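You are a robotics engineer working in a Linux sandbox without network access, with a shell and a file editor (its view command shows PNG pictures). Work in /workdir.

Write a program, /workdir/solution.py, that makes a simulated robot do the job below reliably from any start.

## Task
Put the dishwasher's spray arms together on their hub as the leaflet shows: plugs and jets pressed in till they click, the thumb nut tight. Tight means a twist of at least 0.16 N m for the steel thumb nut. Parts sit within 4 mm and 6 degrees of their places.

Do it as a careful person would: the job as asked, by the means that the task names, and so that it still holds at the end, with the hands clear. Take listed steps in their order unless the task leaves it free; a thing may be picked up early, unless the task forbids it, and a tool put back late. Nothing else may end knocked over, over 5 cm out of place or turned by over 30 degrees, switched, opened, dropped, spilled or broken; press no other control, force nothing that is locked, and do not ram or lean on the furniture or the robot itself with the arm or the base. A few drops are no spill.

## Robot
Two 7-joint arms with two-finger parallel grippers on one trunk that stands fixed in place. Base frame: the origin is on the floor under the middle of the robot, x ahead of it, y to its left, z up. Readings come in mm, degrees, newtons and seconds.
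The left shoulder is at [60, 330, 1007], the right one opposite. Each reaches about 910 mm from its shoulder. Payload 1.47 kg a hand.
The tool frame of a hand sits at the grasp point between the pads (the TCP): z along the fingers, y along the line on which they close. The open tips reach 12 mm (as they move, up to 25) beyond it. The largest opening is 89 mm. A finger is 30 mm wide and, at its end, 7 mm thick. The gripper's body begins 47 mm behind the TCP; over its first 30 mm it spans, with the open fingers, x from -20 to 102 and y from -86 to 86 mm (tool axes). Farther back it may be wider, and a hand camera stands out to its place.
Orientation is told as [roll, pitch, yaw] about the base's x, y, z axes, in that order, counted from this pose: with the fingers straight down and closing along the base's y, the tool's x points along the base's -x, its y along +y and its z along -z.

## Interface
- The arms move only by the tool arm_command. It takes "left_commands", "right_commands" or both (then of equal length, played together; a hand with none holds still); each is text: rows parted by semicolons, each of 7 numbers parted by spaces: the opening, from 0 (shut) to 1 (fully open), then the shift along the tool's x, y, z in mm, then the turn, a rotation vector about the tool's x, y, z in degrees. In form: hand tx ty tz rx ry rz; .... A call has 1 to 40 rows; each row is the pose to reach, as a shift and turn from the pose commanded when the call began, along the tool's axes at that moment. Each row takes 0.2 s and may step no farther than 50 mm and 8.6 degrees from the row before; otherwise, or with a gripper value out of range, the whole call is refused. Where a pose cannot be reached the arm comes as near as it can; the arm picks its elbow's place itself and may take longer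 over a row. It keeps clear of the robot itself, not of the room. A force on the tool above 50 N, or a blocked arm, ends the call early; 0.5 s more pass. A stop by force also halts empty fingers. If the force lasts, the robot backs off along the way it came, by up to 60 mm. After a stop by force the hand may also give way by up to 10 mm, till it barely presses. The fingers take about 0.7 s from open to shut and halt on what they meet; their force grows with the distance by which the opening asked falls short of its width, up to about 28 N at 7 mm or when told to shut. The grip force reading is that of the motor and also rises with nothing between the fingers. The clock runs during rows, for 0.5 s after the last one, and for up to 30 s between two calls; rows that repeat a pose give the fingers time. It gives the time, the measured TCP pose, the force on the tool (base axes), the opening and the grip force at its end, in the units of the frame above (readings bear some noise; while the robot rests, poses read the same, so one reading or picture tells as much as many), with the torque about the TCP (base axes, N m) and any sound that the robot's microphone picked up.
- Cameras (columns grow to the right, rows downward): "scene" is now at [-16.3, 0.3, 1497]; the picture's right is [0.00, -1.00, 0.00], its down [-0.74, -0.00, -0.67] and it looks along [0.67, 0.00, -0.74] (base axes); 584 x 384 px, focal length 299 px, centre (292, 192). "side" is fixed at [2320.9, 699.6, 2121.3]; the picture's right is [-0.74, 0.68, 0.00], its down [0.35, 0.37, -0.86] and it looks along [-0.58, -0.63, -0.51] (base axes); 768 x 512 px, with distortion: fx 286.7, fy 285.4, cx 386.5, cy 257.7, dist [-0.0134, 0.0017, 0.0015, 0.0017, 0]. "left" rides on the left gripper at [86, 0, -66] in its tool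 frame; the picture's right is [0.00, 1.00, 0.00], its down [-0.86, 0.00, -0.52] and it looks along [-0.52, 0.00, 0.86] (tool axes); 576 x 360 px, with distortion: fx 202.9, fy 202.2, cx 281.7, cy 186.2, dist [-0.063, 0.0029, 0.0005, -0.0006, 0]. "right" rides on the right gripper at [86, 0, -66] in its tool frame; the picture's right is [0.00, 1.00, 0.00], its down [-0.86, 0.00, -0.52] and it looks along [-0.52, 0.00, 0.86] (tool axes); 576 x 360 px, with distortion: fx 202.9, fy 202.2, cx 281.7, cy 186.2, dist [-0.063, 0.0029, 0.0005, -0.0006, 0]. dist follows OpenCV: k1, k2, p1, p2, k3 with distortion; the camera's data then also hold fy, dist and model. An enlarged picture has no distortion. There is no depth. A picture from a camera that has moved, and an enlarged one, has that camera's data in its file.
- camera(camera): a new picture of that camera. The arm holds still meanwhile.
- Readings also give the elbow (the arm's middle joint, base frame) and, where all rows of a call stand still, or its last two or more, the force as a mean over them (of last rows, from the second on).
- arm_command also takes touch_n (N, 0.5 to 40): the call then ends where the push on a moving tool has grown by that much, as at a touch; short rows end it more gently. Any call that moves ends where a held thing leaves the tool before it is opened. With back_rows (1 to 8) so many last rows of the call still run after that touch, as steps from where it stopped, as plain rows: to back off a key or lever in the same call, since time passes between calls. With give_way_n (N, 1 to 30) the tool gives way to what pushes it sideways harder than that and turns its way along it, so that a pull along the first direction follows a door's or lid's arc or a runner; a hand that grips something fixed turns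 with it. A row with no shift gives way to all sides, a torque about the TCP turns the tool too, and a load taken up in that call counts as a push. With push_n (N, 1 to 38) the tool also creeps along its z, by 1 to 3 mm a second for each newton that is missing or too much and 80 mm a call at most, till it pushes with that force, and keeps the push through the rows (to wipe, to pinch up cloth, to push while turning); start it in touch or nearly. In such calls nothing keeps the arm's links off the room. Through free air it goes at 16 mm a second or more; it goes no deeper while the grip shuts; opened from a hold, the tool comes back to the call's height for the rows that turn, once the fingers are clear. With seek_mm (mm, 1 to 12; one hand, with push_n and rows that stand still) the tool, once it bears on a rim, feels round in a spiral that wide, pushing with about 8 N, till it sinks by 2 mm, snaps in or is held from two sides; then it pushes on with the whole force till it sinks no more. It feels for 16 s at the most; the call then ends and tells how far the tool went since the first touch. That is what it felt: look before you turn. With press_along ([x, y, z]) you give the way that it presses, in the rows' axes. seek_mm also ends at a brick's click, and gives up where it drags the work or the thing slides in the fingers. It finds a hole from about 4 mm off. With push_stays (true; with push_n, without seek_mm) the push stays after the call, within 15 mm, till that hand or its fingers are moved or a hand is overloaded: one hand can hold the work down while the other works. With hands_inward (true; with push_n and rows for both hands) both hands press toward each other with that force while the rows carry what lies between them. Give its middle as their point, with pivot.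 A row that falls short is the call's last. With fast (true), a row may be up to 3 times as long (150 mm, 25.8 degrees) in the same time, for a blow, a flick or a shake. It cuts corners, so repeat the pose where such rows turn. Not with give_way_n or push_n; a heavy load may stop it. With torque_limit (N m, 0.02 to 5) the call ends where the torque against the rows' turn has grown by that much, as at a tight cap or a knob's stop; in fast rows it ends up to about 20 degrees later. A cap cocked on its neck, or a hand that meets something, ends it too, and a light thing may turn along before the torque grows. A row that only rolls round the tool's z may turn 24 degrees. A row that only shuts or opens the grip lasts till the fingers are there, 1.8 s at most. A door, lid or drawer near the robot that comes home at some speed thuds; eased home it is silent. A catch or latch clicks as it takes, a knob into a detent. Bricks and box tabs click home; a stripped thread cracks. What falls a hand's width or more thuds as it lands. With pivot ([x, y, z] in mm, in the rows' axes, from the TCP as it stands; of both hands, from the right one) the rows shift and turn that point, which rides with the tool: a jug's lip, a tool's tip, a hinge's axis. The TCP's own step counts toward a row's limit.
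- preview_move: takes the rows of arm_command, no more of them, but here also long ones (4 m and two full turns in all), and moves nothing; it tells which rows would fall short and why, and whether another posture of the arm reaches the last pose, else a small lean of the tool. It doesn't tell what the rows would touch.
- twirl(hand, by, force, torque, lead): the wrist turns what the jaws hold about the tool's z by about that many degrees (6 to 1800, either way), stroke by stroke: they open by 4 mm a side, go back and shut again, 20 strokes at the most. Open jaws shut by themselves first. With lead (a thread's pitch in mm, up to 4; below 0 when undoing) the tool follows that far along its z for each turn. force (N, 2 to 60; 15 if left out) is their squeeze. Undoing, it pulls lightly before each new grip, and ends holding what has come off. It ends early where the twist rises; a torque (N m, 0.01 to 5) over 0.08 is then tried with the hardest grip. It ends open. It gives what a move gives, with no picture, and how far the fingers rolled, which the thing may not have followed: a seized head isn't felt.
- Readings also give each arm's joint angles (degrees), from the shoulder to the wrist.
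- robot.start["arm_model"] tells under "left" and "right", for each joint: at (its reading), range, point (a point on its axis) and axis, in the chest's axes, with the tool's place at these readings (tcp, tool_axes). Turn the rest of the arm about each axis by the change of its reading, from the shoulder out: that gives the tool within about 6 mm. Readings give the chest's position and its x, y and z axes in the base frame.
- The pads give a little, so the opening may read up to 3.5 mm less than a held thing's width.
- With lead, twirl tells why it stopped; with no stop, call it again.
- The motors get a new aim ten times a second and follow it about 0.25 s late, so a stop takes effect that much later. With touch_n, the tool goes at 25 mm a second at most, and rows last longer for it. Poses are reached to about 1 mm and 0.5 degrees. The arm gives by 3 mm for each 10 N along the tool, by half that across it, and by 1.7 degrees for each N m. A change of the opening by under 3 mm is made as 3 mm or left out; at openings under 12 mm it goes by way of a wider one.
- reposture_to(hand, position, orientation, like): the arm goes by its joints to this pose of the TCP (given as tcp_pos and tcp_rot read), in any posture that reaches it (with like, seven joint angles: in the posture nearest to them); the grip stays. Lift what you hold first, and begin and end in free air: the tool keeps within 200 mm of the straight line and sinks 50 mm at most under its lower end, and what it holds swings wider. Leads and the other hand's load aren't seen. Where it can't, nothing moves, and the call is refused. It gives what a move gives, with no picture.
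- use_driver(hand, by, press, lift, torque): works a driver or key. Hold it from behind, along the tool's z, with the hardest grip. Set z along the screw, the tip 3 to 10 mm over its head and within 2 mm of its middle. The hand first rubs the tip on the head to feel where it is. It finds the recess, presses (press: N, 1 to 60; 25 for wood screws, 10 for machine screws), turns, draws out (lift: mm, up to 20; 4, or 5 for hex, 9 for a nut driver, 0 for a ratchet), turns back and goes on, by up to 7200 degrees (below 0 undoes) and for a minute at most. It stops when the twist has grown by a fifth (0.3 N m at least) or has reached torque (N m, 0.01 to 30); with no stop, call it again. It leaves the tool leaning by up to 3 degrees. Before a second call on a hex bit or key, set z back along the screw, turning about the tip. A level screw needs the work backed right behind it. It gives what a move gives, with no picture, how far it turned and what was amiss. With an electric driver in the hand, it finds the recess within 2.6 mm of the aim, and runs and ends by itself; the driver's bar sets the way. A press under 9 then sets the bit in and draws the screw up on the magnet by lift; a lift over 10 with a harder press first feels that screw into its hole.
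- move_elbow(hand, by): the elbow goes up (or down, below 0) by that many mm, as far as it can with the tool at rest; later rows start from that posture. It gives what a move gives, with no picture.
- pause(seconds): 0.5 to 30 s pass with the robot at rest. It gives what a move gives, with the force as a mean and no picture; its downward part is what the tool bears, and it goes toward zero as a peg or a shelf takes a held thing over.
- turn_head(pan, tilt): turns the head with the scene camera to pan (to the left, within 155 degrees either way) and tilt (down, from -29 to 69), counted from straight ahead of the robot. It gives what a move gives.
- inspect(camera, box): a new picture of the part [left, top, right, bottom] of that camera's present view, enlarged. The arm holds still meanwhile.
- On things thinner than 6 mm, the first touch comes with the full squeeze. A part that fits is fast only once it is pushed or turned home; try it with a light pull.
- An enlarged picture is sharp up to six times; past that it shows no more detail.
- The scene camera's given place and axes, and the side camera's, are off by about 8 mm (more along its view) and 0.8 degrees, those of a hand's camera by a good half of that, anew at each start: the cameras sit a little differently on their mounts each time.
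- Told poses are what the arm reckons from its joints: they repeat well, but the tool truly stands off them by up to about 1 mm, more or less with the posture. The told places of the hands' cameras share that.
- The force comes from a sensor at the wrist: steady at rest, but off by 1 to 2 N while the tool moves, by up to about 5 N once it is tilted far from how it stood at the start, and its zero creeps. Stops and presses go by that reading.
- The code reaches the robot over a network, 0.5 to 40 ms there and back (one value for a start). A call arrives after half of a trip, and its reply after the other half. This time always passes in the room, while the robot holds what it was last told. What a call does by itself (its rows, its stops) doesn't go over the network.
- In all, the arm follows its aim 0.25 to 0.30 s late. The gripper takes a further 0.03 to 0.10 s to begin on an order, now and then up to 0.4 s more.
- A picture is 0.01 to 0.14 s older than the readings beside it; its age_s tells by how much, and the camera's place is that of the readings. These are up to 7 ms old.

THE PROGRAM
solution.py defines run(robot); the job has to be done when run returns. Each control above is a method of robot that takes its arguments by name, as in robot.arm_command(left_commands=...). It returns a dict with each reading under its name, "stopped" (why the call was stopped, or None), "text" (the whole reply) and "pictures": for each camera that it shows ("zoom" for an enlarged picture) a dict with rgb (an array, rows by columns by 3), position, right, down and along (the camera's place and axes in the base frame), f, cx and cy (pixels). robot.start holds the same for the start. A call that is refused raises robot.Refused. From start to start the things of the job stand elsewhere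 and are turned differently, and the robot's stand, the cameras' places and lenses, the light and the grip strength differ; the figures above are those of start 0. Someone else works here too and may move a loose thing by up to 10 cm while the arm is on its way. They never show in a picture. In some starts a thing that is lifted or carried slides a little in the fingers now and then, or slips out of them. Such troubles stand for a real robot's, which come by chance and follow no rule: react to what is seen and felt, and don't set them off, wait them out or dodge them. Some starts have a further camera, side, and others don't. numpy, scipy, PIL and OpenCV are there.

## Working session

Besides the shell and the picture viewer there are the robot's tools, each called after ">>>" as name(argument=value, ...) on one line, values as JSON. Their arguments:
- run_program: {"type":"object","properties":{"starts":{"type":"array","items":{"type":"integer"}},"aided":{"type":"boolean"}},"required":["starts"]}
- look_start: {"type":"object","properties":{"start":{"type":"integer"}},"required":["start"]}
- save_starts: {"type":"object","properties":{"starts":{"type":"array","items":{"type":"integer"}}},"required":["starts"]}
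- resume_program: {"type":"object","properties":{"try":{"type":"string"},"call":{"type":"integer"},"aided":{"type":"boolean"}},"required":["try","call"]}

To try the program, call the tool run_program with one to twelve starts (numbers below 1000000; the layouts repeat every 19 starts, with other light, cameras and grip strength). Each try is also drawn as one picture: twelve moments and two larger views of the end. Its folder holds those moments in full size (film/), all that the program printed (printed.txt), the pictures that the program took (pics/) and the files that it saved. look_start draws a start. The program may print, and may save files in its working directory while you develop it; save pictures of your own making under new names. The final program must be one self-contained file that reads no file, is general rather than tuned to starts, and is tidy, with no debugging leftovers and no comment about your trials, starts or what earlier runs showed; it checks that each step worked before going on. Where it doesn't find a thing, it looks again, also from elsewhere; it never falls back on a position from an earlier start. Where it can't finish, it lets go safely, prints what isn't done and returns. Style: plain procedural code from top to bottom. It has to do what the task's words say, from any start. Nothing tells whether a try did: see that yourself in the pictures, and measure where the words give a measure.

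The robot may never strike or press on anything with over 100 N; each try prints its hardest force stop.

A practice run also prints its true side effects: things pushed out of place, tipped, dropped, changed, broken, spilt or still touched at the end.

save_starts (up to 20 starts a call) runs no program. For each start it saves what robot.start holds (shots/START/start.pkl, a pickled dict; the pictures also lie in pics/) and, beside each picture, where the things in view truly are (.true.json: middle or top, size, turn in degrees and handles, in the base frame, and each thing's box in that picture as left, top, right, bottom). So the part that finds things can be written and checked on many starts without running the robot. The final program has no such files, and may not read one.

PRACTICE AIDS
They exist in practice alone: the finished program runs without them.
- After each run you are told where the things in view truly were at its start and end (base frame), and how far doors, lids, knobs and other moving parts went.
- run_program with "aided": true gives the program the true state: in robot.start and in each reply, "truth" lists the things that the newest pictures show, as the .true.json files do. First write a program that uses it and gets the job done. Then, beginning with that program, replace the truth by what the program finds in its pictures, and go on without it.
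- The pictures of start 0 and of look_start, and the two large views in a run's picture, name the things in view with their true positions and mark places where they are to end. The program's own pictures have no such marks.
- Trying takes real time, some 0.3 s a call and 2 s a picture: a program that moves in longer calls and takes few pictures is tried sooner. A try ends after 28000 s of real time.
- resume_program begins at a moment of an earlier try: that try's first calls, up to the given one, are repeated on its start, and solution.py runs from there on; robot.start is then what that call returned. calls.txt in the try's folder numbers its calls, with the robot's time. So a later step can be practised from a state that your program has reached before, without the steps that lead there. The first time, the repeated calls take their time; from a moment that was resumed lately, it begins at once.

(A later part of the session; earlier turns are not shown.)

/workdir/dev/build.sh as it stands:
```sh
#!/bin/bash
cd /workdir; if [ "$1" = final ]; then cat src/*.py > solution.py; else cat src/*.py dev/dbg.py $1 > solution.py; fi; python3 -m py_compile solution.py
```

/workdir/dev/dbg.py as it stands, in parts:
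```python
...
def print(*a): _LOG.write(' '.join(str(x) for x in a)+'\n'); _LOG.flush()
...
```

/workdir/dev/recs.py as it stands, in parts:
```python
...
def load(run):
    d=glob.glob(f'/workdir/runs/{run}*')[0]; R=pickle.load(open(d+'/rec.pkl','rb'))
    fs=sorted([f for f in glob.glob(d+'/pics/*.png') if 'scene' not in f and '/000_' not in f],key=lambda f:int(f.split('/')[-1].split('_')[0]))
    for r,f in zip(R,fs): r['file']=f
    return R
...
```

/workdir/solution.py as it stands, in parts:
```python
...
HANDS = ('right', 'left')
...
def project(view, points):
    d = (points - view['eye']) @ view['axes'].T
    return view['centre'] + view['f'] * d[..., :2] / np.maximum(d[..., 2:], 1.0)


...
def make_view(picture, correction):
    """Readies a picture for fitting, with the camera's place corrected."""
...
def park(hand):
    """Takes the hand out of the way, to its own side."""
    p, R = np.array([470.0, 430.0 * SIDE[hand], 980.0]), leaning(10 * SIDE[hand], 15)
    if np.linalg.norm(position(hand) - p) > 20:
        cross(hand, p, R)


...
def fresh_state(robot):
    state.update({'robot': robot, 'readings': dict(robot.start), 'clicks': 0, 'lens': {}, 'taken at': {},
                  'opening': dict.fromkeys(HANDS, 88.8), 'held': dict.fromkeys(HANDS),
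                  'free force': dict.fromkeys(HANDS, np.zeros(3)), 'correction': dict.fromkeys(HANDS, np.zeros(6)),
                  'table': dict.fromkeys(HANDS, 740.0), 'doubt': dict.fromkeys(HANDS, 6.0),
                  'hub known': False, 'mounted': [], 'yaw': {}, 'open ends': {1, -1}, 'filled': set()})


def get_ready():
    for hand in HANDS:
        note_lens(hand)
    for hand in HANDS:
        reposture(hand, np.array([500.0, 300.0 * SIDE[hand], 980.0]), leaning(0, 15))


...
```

```bash
cd /workdir && ls -la pics | head -40; ls shots/0 shots/0/pics; python3 -c "
import json
d=json.load(open('shots/3/pics/000_scene.true.json'))
print(json.dumps(d)[:2500])"
```

```text
total 8
drwxr-xr-x  2 agent agent 4096 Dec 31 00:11 .
drwxr-xr-x 10 agent agent 4096 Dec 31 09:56 ..
shots/0:
pics
start.pkl

shots/0/pics:
000_left.json
000_left.png
000_left.true.json
000_right.json
000_right.png
000_right.true.json
000_scene.json
000_scene.png
000_scene.true.json
000_side.json
000_side.png
000_side.true.json
{"time_s": 0.0, "things": [{"name": "spray arm hub", "centre": [761.0, 236.0, 805.0], "size": [170.0, 170.0, 129.0], "yaw": -90.0, "tilt": 0, "foot_top_z": [740.0, 869.0], "box": [263, 165, 293, 191]}, {"name": "bearing ring", "centre": [601.0, -70.0, 750.0], "size": [40.0, 40.0, 12.0], "yaw": -7.0, "tilt": 0, "foot_top_z": [744.0, 756.0], "box": [334, 208, 344, 217]}, {"name": "thick wash arm", "centre": [606.0, 275.0, 763.0], "size": [378.0, 48.0, 38.0], "yaw": -88.0, "tilt": 0, "foot_top_z": [744.0, 782.0], "box": [212, 189, 302, 206]}, {"name": "thin rinse arm", "centre": [536.0, 273.0, 762.0], "size": [410.0, 36.0, 36.0], "yaw": -88.0, "tilt": 0, "foot_top_z": [744.0, 780.0], "box": [204, 203, 304, 219]}, {"name": "end plug", "centre": [662.0, -79.0, 761.0], "size":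 [34.0, 34.0, 29.0], "yaw": -7.0, "tilt": 90, "foot_top_z": [742.0, 780.0], "box": [338, 195, 346, 204]}, {"name": "end plug", "centre": [654.0, -148.0, 761.0], "size": [34.0, 34.0, 29.0], "yaw": 173.0, "tilt": 90, "foot_top_z": [742.0, 780.0], "box": [355, 199, 364, 208]}, {"name": "blue rinse jet", "centre": [725.0, -86.0, 758.0], "size": [16.0, 16.0, 25.0], "yaw": -7.0, "tilt": 0, "foot_top_z": [746.0, 771.0]}, {"name": "blue rinse jet", "centre": [771.0, -162.0, 758.0], "size": [16.0, 16.0, 25.0], "yaw": -7.0, "tilt": 0, "foot_top_z": [746.0, 771.0]}, {"name": "yellow rinse jet", "centre": [717.0, -156.0, 758.0], "size": [16.0, 16.0, 25.0], "yaw": -7.0, "tilt": 0, "foot_top_z": [746.0, 771.0]}, {"name": "yellow rinse jet", "centre": [779.0, -93.0, 758.0], "size": [16.0, 16.0, 25.0], "yaw": -7.0, "tilt": 0, "foot_top_z": [746.0, 771.0]}, {"name": "steel thumb nut", "centre": [592.0, -143.0, 753.0], "size": [34.0, 34.0, 18.0], "yaw": -7.0, "tilt": 0, "foot_top_z": [744.0, 761.0], "box": [353, 212, 362, 220]}, {"name": "spray arm tray", "centre": [572.0, 274.0, 747.0], "size": [480.0, 150.0, 14.0], "yaw": -88.0, "tilt": 0, "foot_top_z": [740.0, 754.0], "box": [194, 187, 314, 228]}]}
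```

```bash
cd /workdir && dev/build.sh final && cp solution.py bak/final_036.py && cat > dev/leaf_tail.py <<'EOF'


def run(robot):
    fresh_state(robot)
    get_ready()
    for hand in HANDS:
        park(hand)
    view = make_view(robot.camera(camera='scene')['pictures']['scene'], np.zeros(6))
    hub = [t for t in robot.start['truth'] if 'hub' in t['name']][0]['centre']
    c = project(view, np.array([hub[0] + 150, hub[1], 870.0]))
    box = [int(c[0] - 84), int(c[1] - 55), int(c[0] + 84), int(c[1] + 55)]
    robot.inspect(camera='scene', box=box)
EOF
cat bak/final_036.py dev/leaf_tail.py > solution.py; python3 - <<'EOF'
import pickle
s=pickle.load(open('/workdir/shots/3/start.pkl','rb'))
print(s.keys())
EOF
grep -n "truth" dev/dbg.py | head
```

```text
dict_keys(['stopped', 'text', 'time_s', 'left_tcp_pos', 'left_tcp_rot', 'left_ft_force', 'left_torque', 'left_gripper_width', 'left_gripper_force', 'left_joint angles', 'left_elbow', 'right_tcp_pos', 'right_tcp_rot', 'right_ft_force', 'right_torque', 'right_gripper_width', 'right_gripper_force', 'right_joint angles', 'right_elbow', 'chest position', 'chest axes', 'head pan, tilt', 'pictures', 'arm_model'])
6:_LOG=open('log.txt','w'); _REC=[]; _D={'n':0,'truth':[],'seen':{},'depth':0}
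10:    T=[t for t in _D['truth'] if _NM[name] in t['name']]
11:    if not T: return 'no truth'
18:    if 'truth' in r and r.get('pictures'):
19:        _D['truth']=r['truth']
20:        for t in r['truth']:
36:    _REC.append(dict(n=_D['n'],h=hand,tag=fr[1].function,up=[f.function for f in fr[2:7]],cam=_D['pic'],pose=pose(hand),w=float(reading(hand,'gripper_width')),truth=_D['truth'],zoom=True,into=into_hand,fits=[],
55:_wrap('see_arms',lambda o,h:f"{ {k:round(float(v),1) for k,v in state['yaw'].items()} } true "+str([t['yaw'] for t in _D['truth'] if 'wash' in t['name'] or 'rinse arm' in t['name']]))
61:    T=[t for t in _D['truth'] if 'wash' in t['name']]
65:    T=[t for t in _D['truth'] if 'rinse arm' in t['name']]
```

```bash
cd /workdir && cat > dev/leaf_tail.py <<'EOF'


def run(robot):
    fresh_state(robot)
    get_ready()
    for hand in HANDS:
        park(hand)
    view = make_view(robot.camera(camera='scene')['pictures']['scene'], np.zeros(6))
    c = project(view, np.array([915.0, 130.0, 870.0]))
    box = [int(c[0] - 110), int(c[1] - 62), int(c[0] + 110), int(c[1] + 62)]
    robot.inspect(camera='scene', box=box)
EOF
cat bak/final_036.py dev/leaf_tail.py > solution.py
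```

```text
(no output)
```

>>> run_program(starts=[0,1,2,3,5,7,11,13], aided=true)

```text
start 0: the program ran to its end; ended at 11 s after 6 calls; force stops 0; side effects: none; picture: runs/037_start0/film.png
truly, at the start (base frame, mm): spray arm hub middle [777.0, 122.0, 805.0], turned -91.0 degrees; bearing ring middle [600.0, -178.0, 750.0], turned -1.0 degrees; thick wash arm middle [592.0, 141.0, 763.0], turned -91.0 degrees; thin rinse arm middle [522.0, 143.0, 762.0], turned -91.0 degrees; end plug middle [662.0, -181.0, 761.0], turned -1.0 degrees; end plug middle [661.0, -250.0, 761.0], turned 179.0 degrees; blue rinse jet middle [725.0, -182.0, 758.0], turned -1.0 degrees; blue rinse jet middle [779.0, -254.0, 758.0], turned -1.0 degrees; yellow rinse jet middle [724.0, -252.0, 758.0], turned -1.0 degrees; yellow rinse jet middle [780.0, -184.0, 758.0], turned -1.0 degrees; steel thumb nut middle [599.0, -252.0, 753.0], turned -1.0 degrees; spray arm tray middle [558.0, 142.0, 747.0], turned -91.0 degrees; jet tray middle [695.0, -217.0, 747.0], turned -91.0 degrees
truly, at the end (base frame, mm): spray arm hub middle [777.0, 122.0, 805.0], turned -91.0 degrees; bearing ring middle [600.0, -178.0, 750.0], turned -1.0 degrees; thick wash arm middle [592.0, 141.0, 763.0], turned -91.0 degrees; thin rinse arm middle [522.0, 143.0, 762.0], turned -91.0 degrees; end plug middle [662.0, -181.0, 761.0], turned -1.0 degrees; end plug middle [661.0, -250.0, 761.0], turned 179.0 degrees; blue rinse jet middle [725.0, -182.0, 758.0], turned -1.0 degrees; blue rinse jet middle [779.0, -254.0, 758.0], turned -1.0 degrees; yellow rinse jet middle [724.0, -252.0, 758.0], turned -1.0 degrees; yellow rinse jet middle [780.0, -184.0, 758.0], turned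 -1.0 degrees; steel thumb nut middle [599.0, -252.0, 753.0], turned -1.0 degrees; spray arm tray middle [558.0, 142.0, 747.0], turned -91.0 degrees; jet tray middle [695.0, -217.0, 747.0], turned -91.0 degrees

start 1: the program ran to its end; ended at 10 s after 6 calls; force stops 0; side effects: none; picture: runs/037_start1/film.png
truly, at the start (base frame, mm): spray arm hub middle [763.0, 133.0, 805.0], turned -91.0 degrees; bearing ring middle [539.0, -188.0, 750.0], turned -6.0 degrees; thick wash arm middle [615.0, 192.0, 763.0], turned -91.0 degrees; thin rinse arm middle [545.0, 193.0, 762.0], turned -91.0 degrees; end plug middle [600.0, -197.0, 761.0], turned -6.0 degrees; end plug middle [593.0, -265.0, 761.0], turned 174.0 degrees; blue rinse jet middle [663.0, -203.0, 758.0], turned -6.0 degrees; blue rinse jet middle [710.0, -278.0, 758.0], turned -6.0 degrees; yellow rinse jet middle [655.0, -273.0, 758.0], turned -6.0 degrees; yellow rinse jet middle [717.0, -209.0, 758.0], turned -6.0 degrees; steel thumb nut middle [531.0, -261.0, 753.0], turned -6.0 degrees; jet tray middle [629.0, -235.0, 747.0], turned -96.0 degrees; spray arm tray middle [581.0, 192.0, 747.0], turned -91.0 degrees
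truly, at the end (base frame, mm): spray arm hub middle [763.0, 133.0, 805.0], turned -91.0 degrees; bearing ring middle [539.0, -188.0, 750.0], turned -6.0 degrees; thick wash arm middle [615.0, 192.0, 763.0], turned -91.0 degrees; thin rinse arm middle [545.0, 193.0, 762.0], turned -91.0 degrees; end plug middle [600.0, -197.0, 761.0], turned -6.0 degrees; end plug middle [593.0, -265.0, 761.0], turned 174.0 degrees; blue rinse jet middle [663.0, -203.0, 758.0], turned -6.0 degrees; blue rinse jet middle [710.0, -278.0, 758.0], turned -6.0 degrees; yellow rinse jet middle [655.0, -273.0, 758.0], turned -6.0 degrees; yellow rinse jet middle [717.0, -209.0, 758.0], turned -6.0 degrees; steel thumb nut middle [531.0, -261.0, 753.0], turned -6.0 degrees; jet tray middle [629.0, -235.0, 747.0], turned -96.0 degrees; spray arm tray middle [581.0, 192.0, 747.0], turned -91.0 degrees

start 2: the program ran to its end; ended at 11 s after 6 calls; force stops 0; side effects: none; picture: runs/037_start2/film.png
truly, at the start (base frame, mm): spray arm hub middle [770.0, 124.0, 805.0], turned -95.0 degrees; bearing ring middle [549.0, -192.0, 750.0], turned 15.0 degrees; thick wash arm middle [606.0, 225.0, 763.0], turned -92.0 degrees; thin rinse arm middle [536.0, 228.0, 762.0], turned -92.0 degrees; end plug middle [609.0, -178.0, 761.0], turned 15.0 degrees; end plug middle [627.0, -245.0, 761.0], turned -165.0 degrees; blue rinse jet middle [670.0, -161.0, 758.0], turned 15.0 degrees; blue rinse jet middle [741.0, -214.0, 758.0], turned 15.0 degrees; yellow rinse jet middle [688.0, -228.0, 758.0], turned 15.0 degrees; yellow rinse jet middle [723.0, -147.0, 758.0], turned 15.0 degrees; steel thumb nut middle [568.0, -263.0, 753.0], turned 15.0 degrees; spray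 arm tray middle [572.0, 227.0, 747.0], turned -92.0 degrees; jet tray middle [650.0, -203.0, 747.0], turned -75.0 degrees
truly, at the end (base frame, mm): spray arm hub middle [770.0, 124.0, 805.0], turned -95.0 degrees; bearing ring middle [549.0, -192.0, 750.0], turned 15.0 degrees; thick wash arm middle [606.0, 225.0, 763.0], turned -92.0 degrees; thin rinse arm middle [536.0, 228.0, 762.0], turned -92.0 degrees; end plug middle [609.0, -178.0, 761.0], turned 15.0 degrees; end plug middle [627.0, -245.0, 761.0], turned -165.0 degrees; blue rinse jet middle [670.0, -161.0, 758.0], turned 15.0 degrees; blue rinse jet middle [741.0, -214.0, 758.0], turned 15.0 degrees; yellow rinse jet middle [688.0, -228.0, 758.0], turned 15.0 degrees; yellow rinse jet middle [723.0, -147.0, 758.0], turned 15.0 degrees; steel thumb nut middle [568.0, -263.0, 753.0], turned 15.0 degrees; spray arm tray middle [572.0, 227.0, 747.0], turned -92.0 degrees; jet tray middle [650.0, -203.0, 747.0], turned -75.0 degrees

start 3: the program ran to its end; ended at 10 s after 6 calls; force stops 0; side effects: none; picture: runs/037_start3/film.png
truly, at the start (base frame, mm): spray arm hub middle [761.0, 236.0, 805.0], turned -90.0 degrees; bearing ring middle [601.0, -70.0, 750.0], turned -7.0 degrees; thick wash arm middle [606.0, 275.0, 763.0], turned -88.0 degrees; thin rinse arm middle [536.0, 273.0, 762.0], turned -88.0 degrees; end plug middle [662.0, -79.0, 761.0], turned -7.0 degrees; end plug middle [654.0, -148.0, 761.0], turned 173.0 degrees; blue rinse jet middle [725.0, -86.0, 758.0], turned -7.0 degrees; blue rinse jet middle [771.0, -162.0, 758.0], turned -7.0 degrees; yellow rinse jet middle [717.0, -156.0, 758.0], turned -7.0 degrees; yellow rinse jet middle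 [779.0, -93.0, 758.0], turned -7.0 degrees; steel thumb nut middle [592.0, -143.0, 753.0], turned -7.0 degrees; spray arm tray middle [572.0, 274.0, 747.0], turned -88.0 degrees
truly, at the end (base frame, mm): spray arm hub middle [761.0, 236.0, 805.0], turned -90.0 degrees; bearing ring middle [601.0, -70.0, 750.0], turned -7.0 degrees; thick wash arm middle [606.0, 275.0, 763.0], turned -88.0 degrees; thin rinse arm middle [536.0, 273.0, 762.0], turned -88.0 degrees; end plug middle [662.0, -79.0, 761.0], turned -7.0 degrees; end plug middle [654.0, -148.0, 761.0], turned 173.0 degrees; blue rinse jet middle [725.0, -86.0, 758.0], turned -7.0 degrees; blue rinse jet middle [771.0, -162.0, 758.0], turned -7.0 degrees; yellow rinse jet middle [717.0, -156.0, 758.0], turned -7.0 degrees; yellow rinse jet middle [779.0, -93.0, 758.0], turned -7.0 degrees; steel thumb nut middle [592.0, -143.0, 753.0], turned -7.0 degrees; spray arm tray middle [572.0, 274.0, 747.0], turned -88.0 degrees; jet tray middle [691.0, -118.0, 747.0], turned -97.0 degrees

start 5: the program ran to its end; ended at 11 s after 6 calls; force stops 0; side effects: none; picture: runs/037_start5/film.png
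truly, at the start (base frame, mm): spray arm hub middle [768.0, 110.0, 805.0], turned -97.0 degrees; bearing ring middle [595.0, -185.0, 750.0], turned 0.0 degrees; thick wash arm middle [606.0, 211.0, 763.0], turned -93.0 degrees; thin rinse arm middle [536.0, 214.0, 762.0], turned -93.0 degrees; end plug middle [657.0, -188.0, 761.0], turned -1.0 degrees; end plug middle [656.0, -257.0, 761.0], turned 180.0 degrees; blue rinse jet middle [720.0, -188.0, 758.0], turned 0.0 degrees; blue rinse jet middle [774.0, -258.0, 758.0], turned 0.0 degrees; yellow rinse jet middle [719.0, -258.0, 758.0], turned 0.0 degrees; yellow rinse jet middle [775.0, -188.0, 758.0], turned 0.0 degrees; steel thumb nut middle [594.0, -259.0, 753.0], turned 0.0 degrees; jet tray middle [690.0, -222.0, 747.0], turned -90.0 degrees; spray arm tray middle [572.0, 213.0, 747.0], turned -93.0 degrees
truly, at the end (base frame, mm): spray arm hub middle [768.0, 110.0, 805.0], turned -97.0 degrees; bearing ring middle [595.0, -185.0, 750.0], turned 0.0 degrees; thick wash arm middle [606.0, 211.0, 763.0], turned -93.0 degrees; thin rinse arm middle [536.0, 214.0, 762.0], turned -93.0 degrees; end plug middle [657.0, -188.0, 761.0], turned -1.0 degrees; end plug middle [656.0, -257.0, 761.0], turned 180.0 degrees; blue rinse jet middle [720.0, -188.0, 758.0], turned 0.0 degrees; blue rinse jet middle [774.0, -258.0, 758.0], turned 0.0 degrees; yellow rinse jet middle [719.0, -258.0, 758.0], turned 0.0 degrees; yellow rinse jet middle [775.0, -188.0, 758.0], turned 0.0 degrees; steel thumb nut middle [594.0, -259.0, 753.0], turned 0.0 degrees; spray arm tray middle [572.0, 213.0, 747.0], turned -93.0 degrees; jet tray middle [690.0, -222.0, 747.0], turned -90.0 degrees

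start 7: the program ran to its end; ended at 11 s after 6 calls; force stops 0; side effects: none; picture: runs/037_start7/film.png
truly, at the start (base frame, mm): spray arm hub middle [758.0, 145.0, 805.0], turned -91.0 degrees; bearing ring middle [595.0, -177.0, 750.0], turned -3.0 degrees; thick wash arm middle [606.0, 164.0, 763.0], turned -89.0 degrees; thin rinse arm middle [536.0, 162.0, 762.0], turned -89.0 degrees; end plug middle [657.0, -183.0, 761.0], turned -3.0 degrees; end plug middle [652.0, -252.0, 761.0], turned 177.0 degrees; blue rinse jet middle [719.0, -186.0, 758.0], turned -3.0 degrees; blue rinse jet middle [770.0, -259.0, 758.0], turned -3.0 degrees; yellow rinse jet middle [715.0, -256.0, 758.0], turned -3.0 degrees; yellow rinse jet middle [774.0, -190.0, 758.0], turned -3.0 degrees; steel thumb nut middle [590.0, -251.0, 753.0], turned -3.0 degrees; spray arm tray middle [572.0, 163.0, 747.0], turned -89.0 degrees; jet tray middle [687.0, -220.0, 747.0], turned -93.0 degrees
truly, at the end (base frame, mm): spray arm hub middle [758.0, 145.0, 805.0], turned -91.0 degrees; bearing ring middle [595.0, -177.0, 750.0], turned -3.0 degrees; thick wash arm middle [606.0, 164.0, 763.0], turned -89.0 degrees; thin rinse arm middle [536.0, 162.0, 762.0], turned -89.0 degrees; end plug middle [657.0, -183.0, 761.0], turned -3.0 degrees; end plug middle [652.0, -252.0, 761.0], turned 177.0 degrees; blue rinse jet middle [719.0, -186.0, 758.0], turned -3.0 degrees; blue rinse jet middle [770.0, -259.0, 758.0], turned -3.0 degrees; yellow rinse jet middle [715.0, -256.0, 758.0], turned -3.0 degrees; yellow rinse jet middle [774.0, -190.0, 758.0], turned -3.0 degrees; steel thumb nut middle [590.0, -251.0, 753.0], turned -3.0 degrees; spray arm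 tray middle [572.0, 163.0, 747.0], turned -89.0 degrees; jet tray middle [687.0, -220.0, 747.0], turned -93.0 degrees

start 11: the program ran to its end; ended at 11 s after 6 calls; force stops 0; side effects: none; picture: runs/037_start11/film.png
truly, at the start (base frame, mm): spray arm hub middle [773.0, 129.0, 805.0], turned -94.0 degrees; bearing ring middle [577.0, -181.0, 750.0], turned -10.0 degrees; thick wash arm middle [605.0, 157.0, 763.0], turned -90.0 degrees; thin rinse arm middle [535.0, 158.0, 762.0], turned -90.0 degrees; end plug middle [638.0, -194.0, 761.0], turned -11.0 degrees; end plug middle [626.0, -262.0, 761.0], turned 170.0 degrees; blue rinse jet middle [700.0, -205.0, 758.0], turned -10.0 degrees; blue rinse jet middle [741.0, -284.0, 758.0], turned -10.0 degrees; yellow rinse jet middle [687.0, -274.0, 758.0], turned -10.0 degrees; yellow rinse jet middle [754.0, -215.0, 758.0], turned -10.0 degrees; steel thumb nut middle [564.0, -254.0, 753.0], turned -10.0 degrees; jet tray middle [664.0, -234.0, 747.0], turned -100.0 degrees; spray arm tray middle [571.0, 158.0, 747.0], turned -90.0 degrees
truly, at the end (base frame, mm): spray arm hub middle [773.0, 129.0, 805.0], turned -94.0 degrees; bearing ring middle [577.0, -181.0, 750.0], turned -10.0 degrees; thick wash arm middle [605.0, 157.0, 763.0], turned -90.0 degrees; thin rinse arm middle [535.0, 158.0, 762.0], turned -90.0 degrees; end plug middle [638.0, -194.0, 761.0], turned -11.0 degrees; end plug middle [626.0, -262.0, 761.0], turned 170.0 degrees; blue rinse jet middle [700.0, -205.0, 758.0], turned -10.0 degrees; blue rinse jet middle [741.0, -284.0, 758.0], turned -10.0 degrees; yellow rinse jet middle [687.0, -274.0, 758.0], turned -10.0 degrees; yellow rinse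 jet middle [754.0, -215.0, 758.0], turned -10.0 degrees; steel thumb nut middle [564.0, -254.0, 753.0], turned -10.0 degrees; jet tray middle [664.0, -234.0, 747.0], turned -100.0 degrees; spray arm tray middle [571.0, 158.0, 747.0], turned -90.0 degrees

start 13: the program ran to its end; ended at 11 s after 6 calls; force stops 0; side effects: none; picture: runs/037_start13/film.png
truly, at the start (base frame, mm): spray arm hub middle [765.0, 189.0, 805.0], turned -93.0 degrees; bearing ring middle [597.0, -190.0, 750.0], turned -6.0 degrees; thick wash arm middle [599.0, 200.0, 763.0], turned -88.0 degrees; thin rinse arm middle [529.0, 197.0, 762.0], turned -88.0 degrees; end plug middle [658.0, -199.0, 761.0], turned -6.0 degrees; end plug middle [651.0, -267.0, 761.0], turned 174.0 degrees; blue rinse jet middle [721.0, -205.0, 758.0], turned -6.0 degrees; blue rinse jet middle [768.0, -280.0, 758.0], turned -6.0 degrees; yellow rinse jet middle [714.0, -274.0, 758.0], turned -6.0 degrees; yellow rinse jet middle [776.0, -211.0, 758.0], turned -6.0 degrees; steel thumb nut middle [589.0, -263.0, 753.0], turned -6.0 degrees; jet tray middle [687.0, -237.0, 747.0], turned -96.0 degrees; spray arm tray middle [565.0, 198.0, 747.0], turned -88.0 degrees
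truly, at the end (base frame, mm): spray arm hub middle [765.0, 189.0, 805.0], turned -93.0 degrees; bearing ring middle [597.0, -190.0, 750.0], turned -6.0 degrees; thick wash arm middle [599.0, 200.0, 763.0], turned -88.0 degrees; thin rinse arm middle [529.0, 197.0, 762.0], turned -88.0 degrees; end plug middle [658.0, -199.0, 761.0], turned -6.0 degrees; end plug middle [651.0, -267.0, 761.0], turned 174.0 degrees; blue rinse jet middle [721.0, -205.0, 758.0], turned -6.0 degrees; blue rinse jet middle [768.0, -280.0, 758.0], turned -6.0 degrees; yellow rinse jet middle [714.0, -274.0, 758.0], turned -6.0 degrees; yellow rinse jet middle [776.0, -211.0, 758.0], turned -6.0 degrees; steel thumb nut middle [589.0, -263.0, 753.0], turned -6.0 degrees; spray arm tray middle [565.0, 198.0, 747.0], turned -88.0 degrees; jet tray middle [687.0, -237.0, 747.0], turned -96.0 degrees
```

```bash
cd /workdir && cp bak/final_036.py solution.py && python3 - <<'EOF'
import glob
from PIL import Image
ims=[]
for s in (0,1,2,3,5,7,11,13):
    f=sorted(glob.glob(f'runs/037_start{s}/pics/*zoom*.png'))[-1]
    im=Image.open(f); print(im.size); ims.append(im.resize((880,496)))
for k in range(2):
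    M=Image.new('RGB',(1760,992))
    for i,im in enumerate(ims[4*k:4*k+4]): M.paste(im,((i%2)*880,(i//2)*496))
    M.save(f'/tmp/leaf{k}.png')
EOF
```

```text
(584, 384)
(584, 384)
(584, 384)
(584, 384)
(584, 384)
(584, 384)
(584, 384)
(584, 384)
```

View /tmp/leaf0.png

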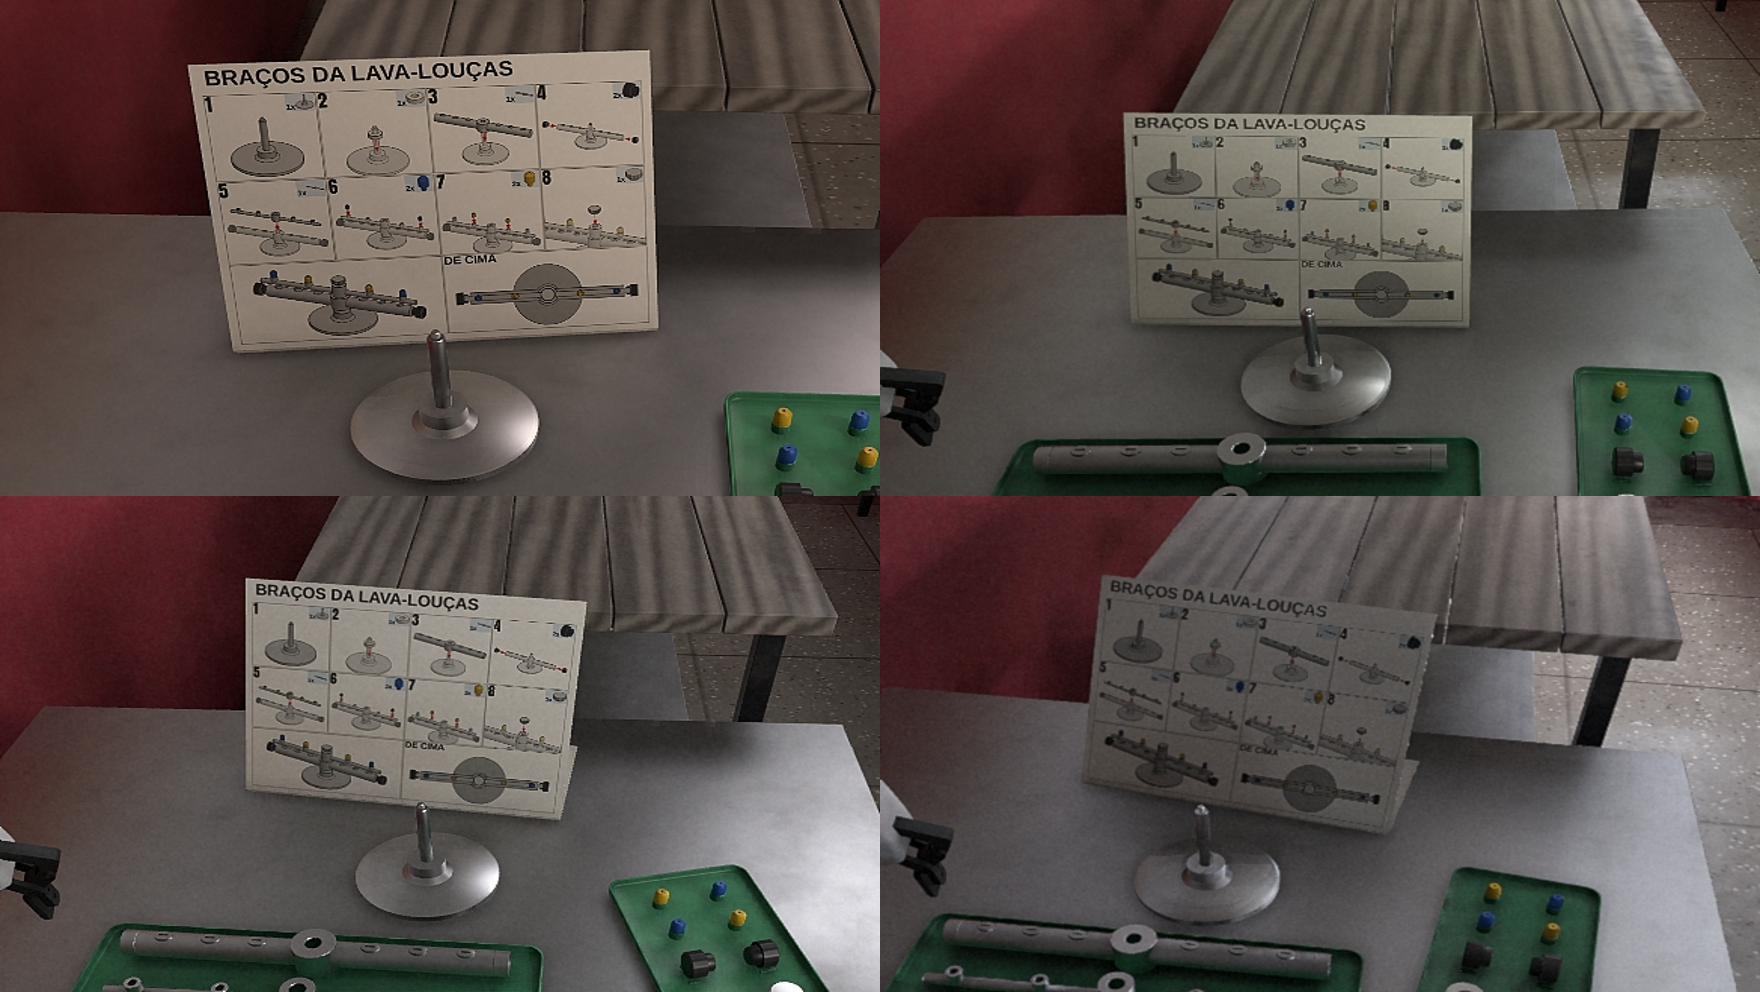

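View /tmp/leaf1.png

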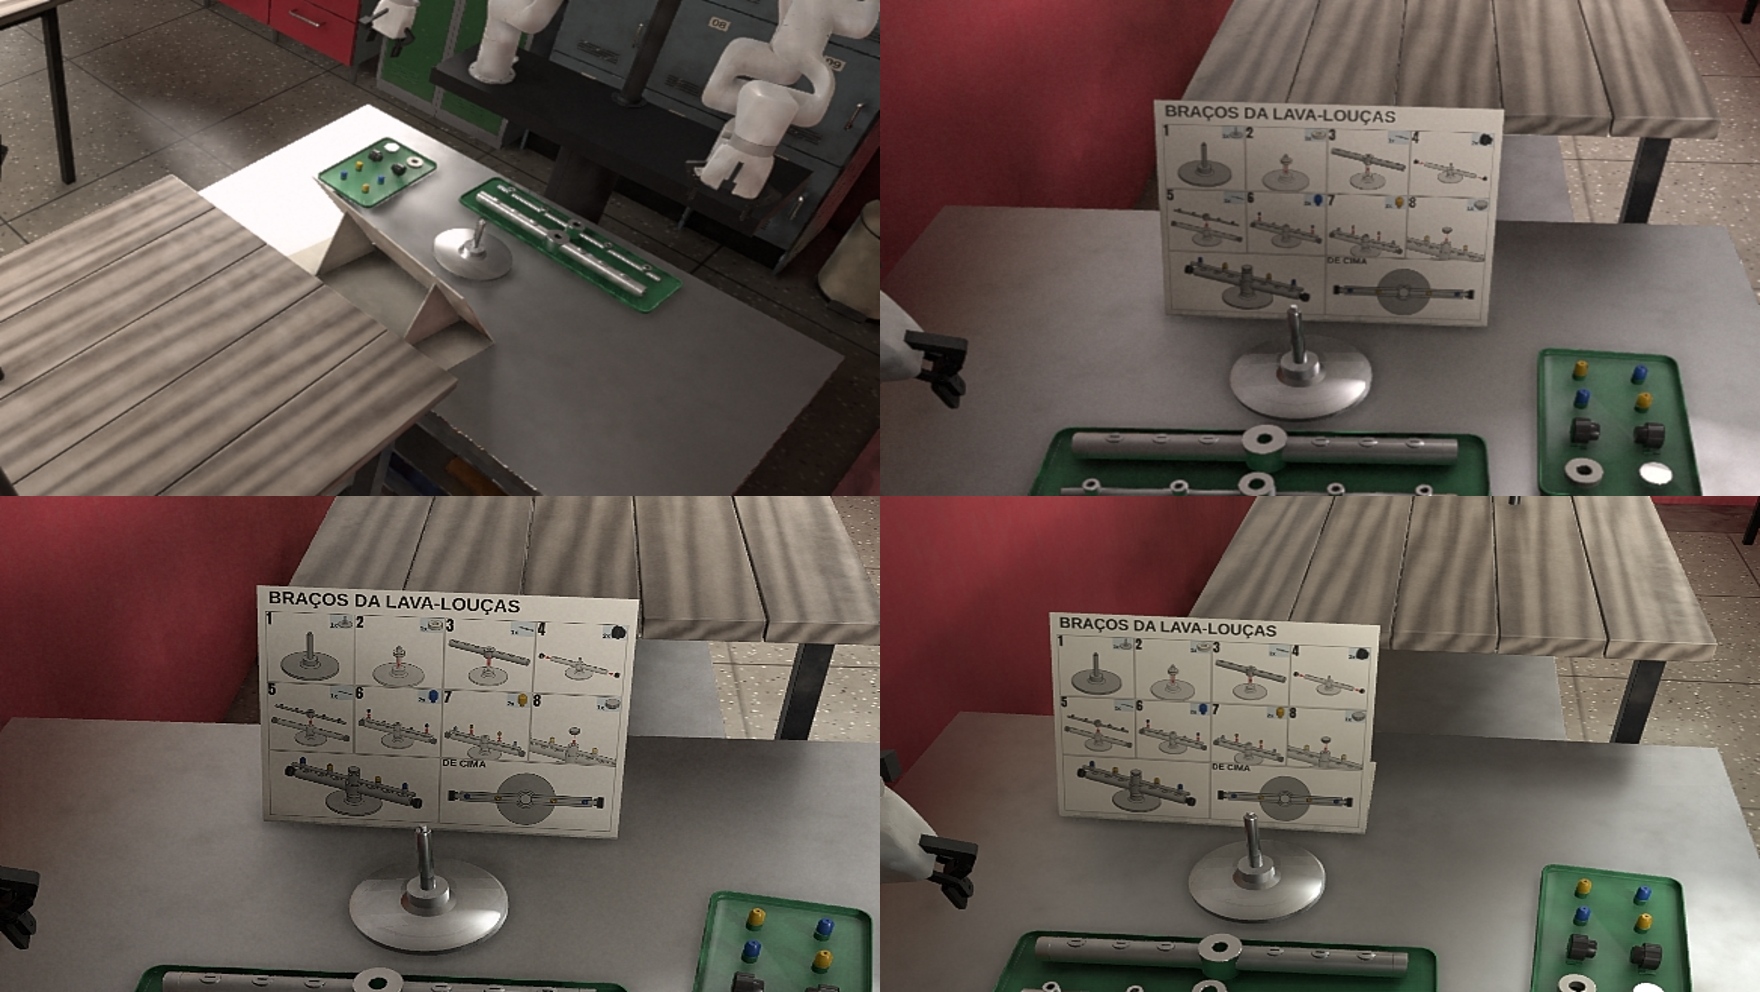

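```bash
cd /workdir && dev/build.sh final && python3 dev/lint.py && cmp solution.py bak/final_036.py && wc -l solution.py && grep -nE "truth|open\(|pickle|import |print\(|#" solution.py; python3 -m pyflakes solution.py 2>/dev/null; python3 -c "import solution; print('ok')"
```

```text
unused top: {'run'}
long: [] lines 1395
1395 solution.py
9:import cv2
10:import numpy as np
11:from scipy.optimize import least_squares
12:from scipy.spatial.transform import Rotation
26:# The parts' shapes in mm. Each goes into its seat along its -z, with its origin in front.
48:SEAT = {'ring': 35, 'thick arm': 47, 'thin arm': 85, 'nut': 122}  # undersides above the table, once mounted
52:TIGHT = 0.16  # N m
55:WRIST = 247  # behind the TCP
56:CLEAR = 190  # the height above the table at which the hands cross it
68:# ---------------------------------------------------------------- geometry
120:# ---------------------------------------------------------------- fitting shapes to pictures
334:# ---------------------------------------------------------------- moving
487:# ---------------------------------------------------------------- seeing
753:# ---------------------------------------------------------------- picking up and putting down
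789:            state['bumps'] += 1  # a round part is then tried from another side
857:# ---------------------------------------------------------------- the hub
999:# ---------------------------------------------------------------- the leaflet's steps
1015:    # The spindle would meet the gripper's body before the ring is quite down; it slides the rest by itself.
1022:    if sunk < stroke - 5:  # it rubbed on the spindle and has been eased off it
1122:        # The right arm, at full stretch, is the softer one and has farther to go for the same force.
1168:    depth = 3 + abs(at) / 24  # the arm tips a little under the touch
1188:        # The arm gives outward under the load; aimed a little inward, the fingertips stay on the jet.
1350:            print(f'{what}: {trouble}')
1393:            print('Not done: ' + ', '.join(step[0] for step in steps[index:]))
ok
```

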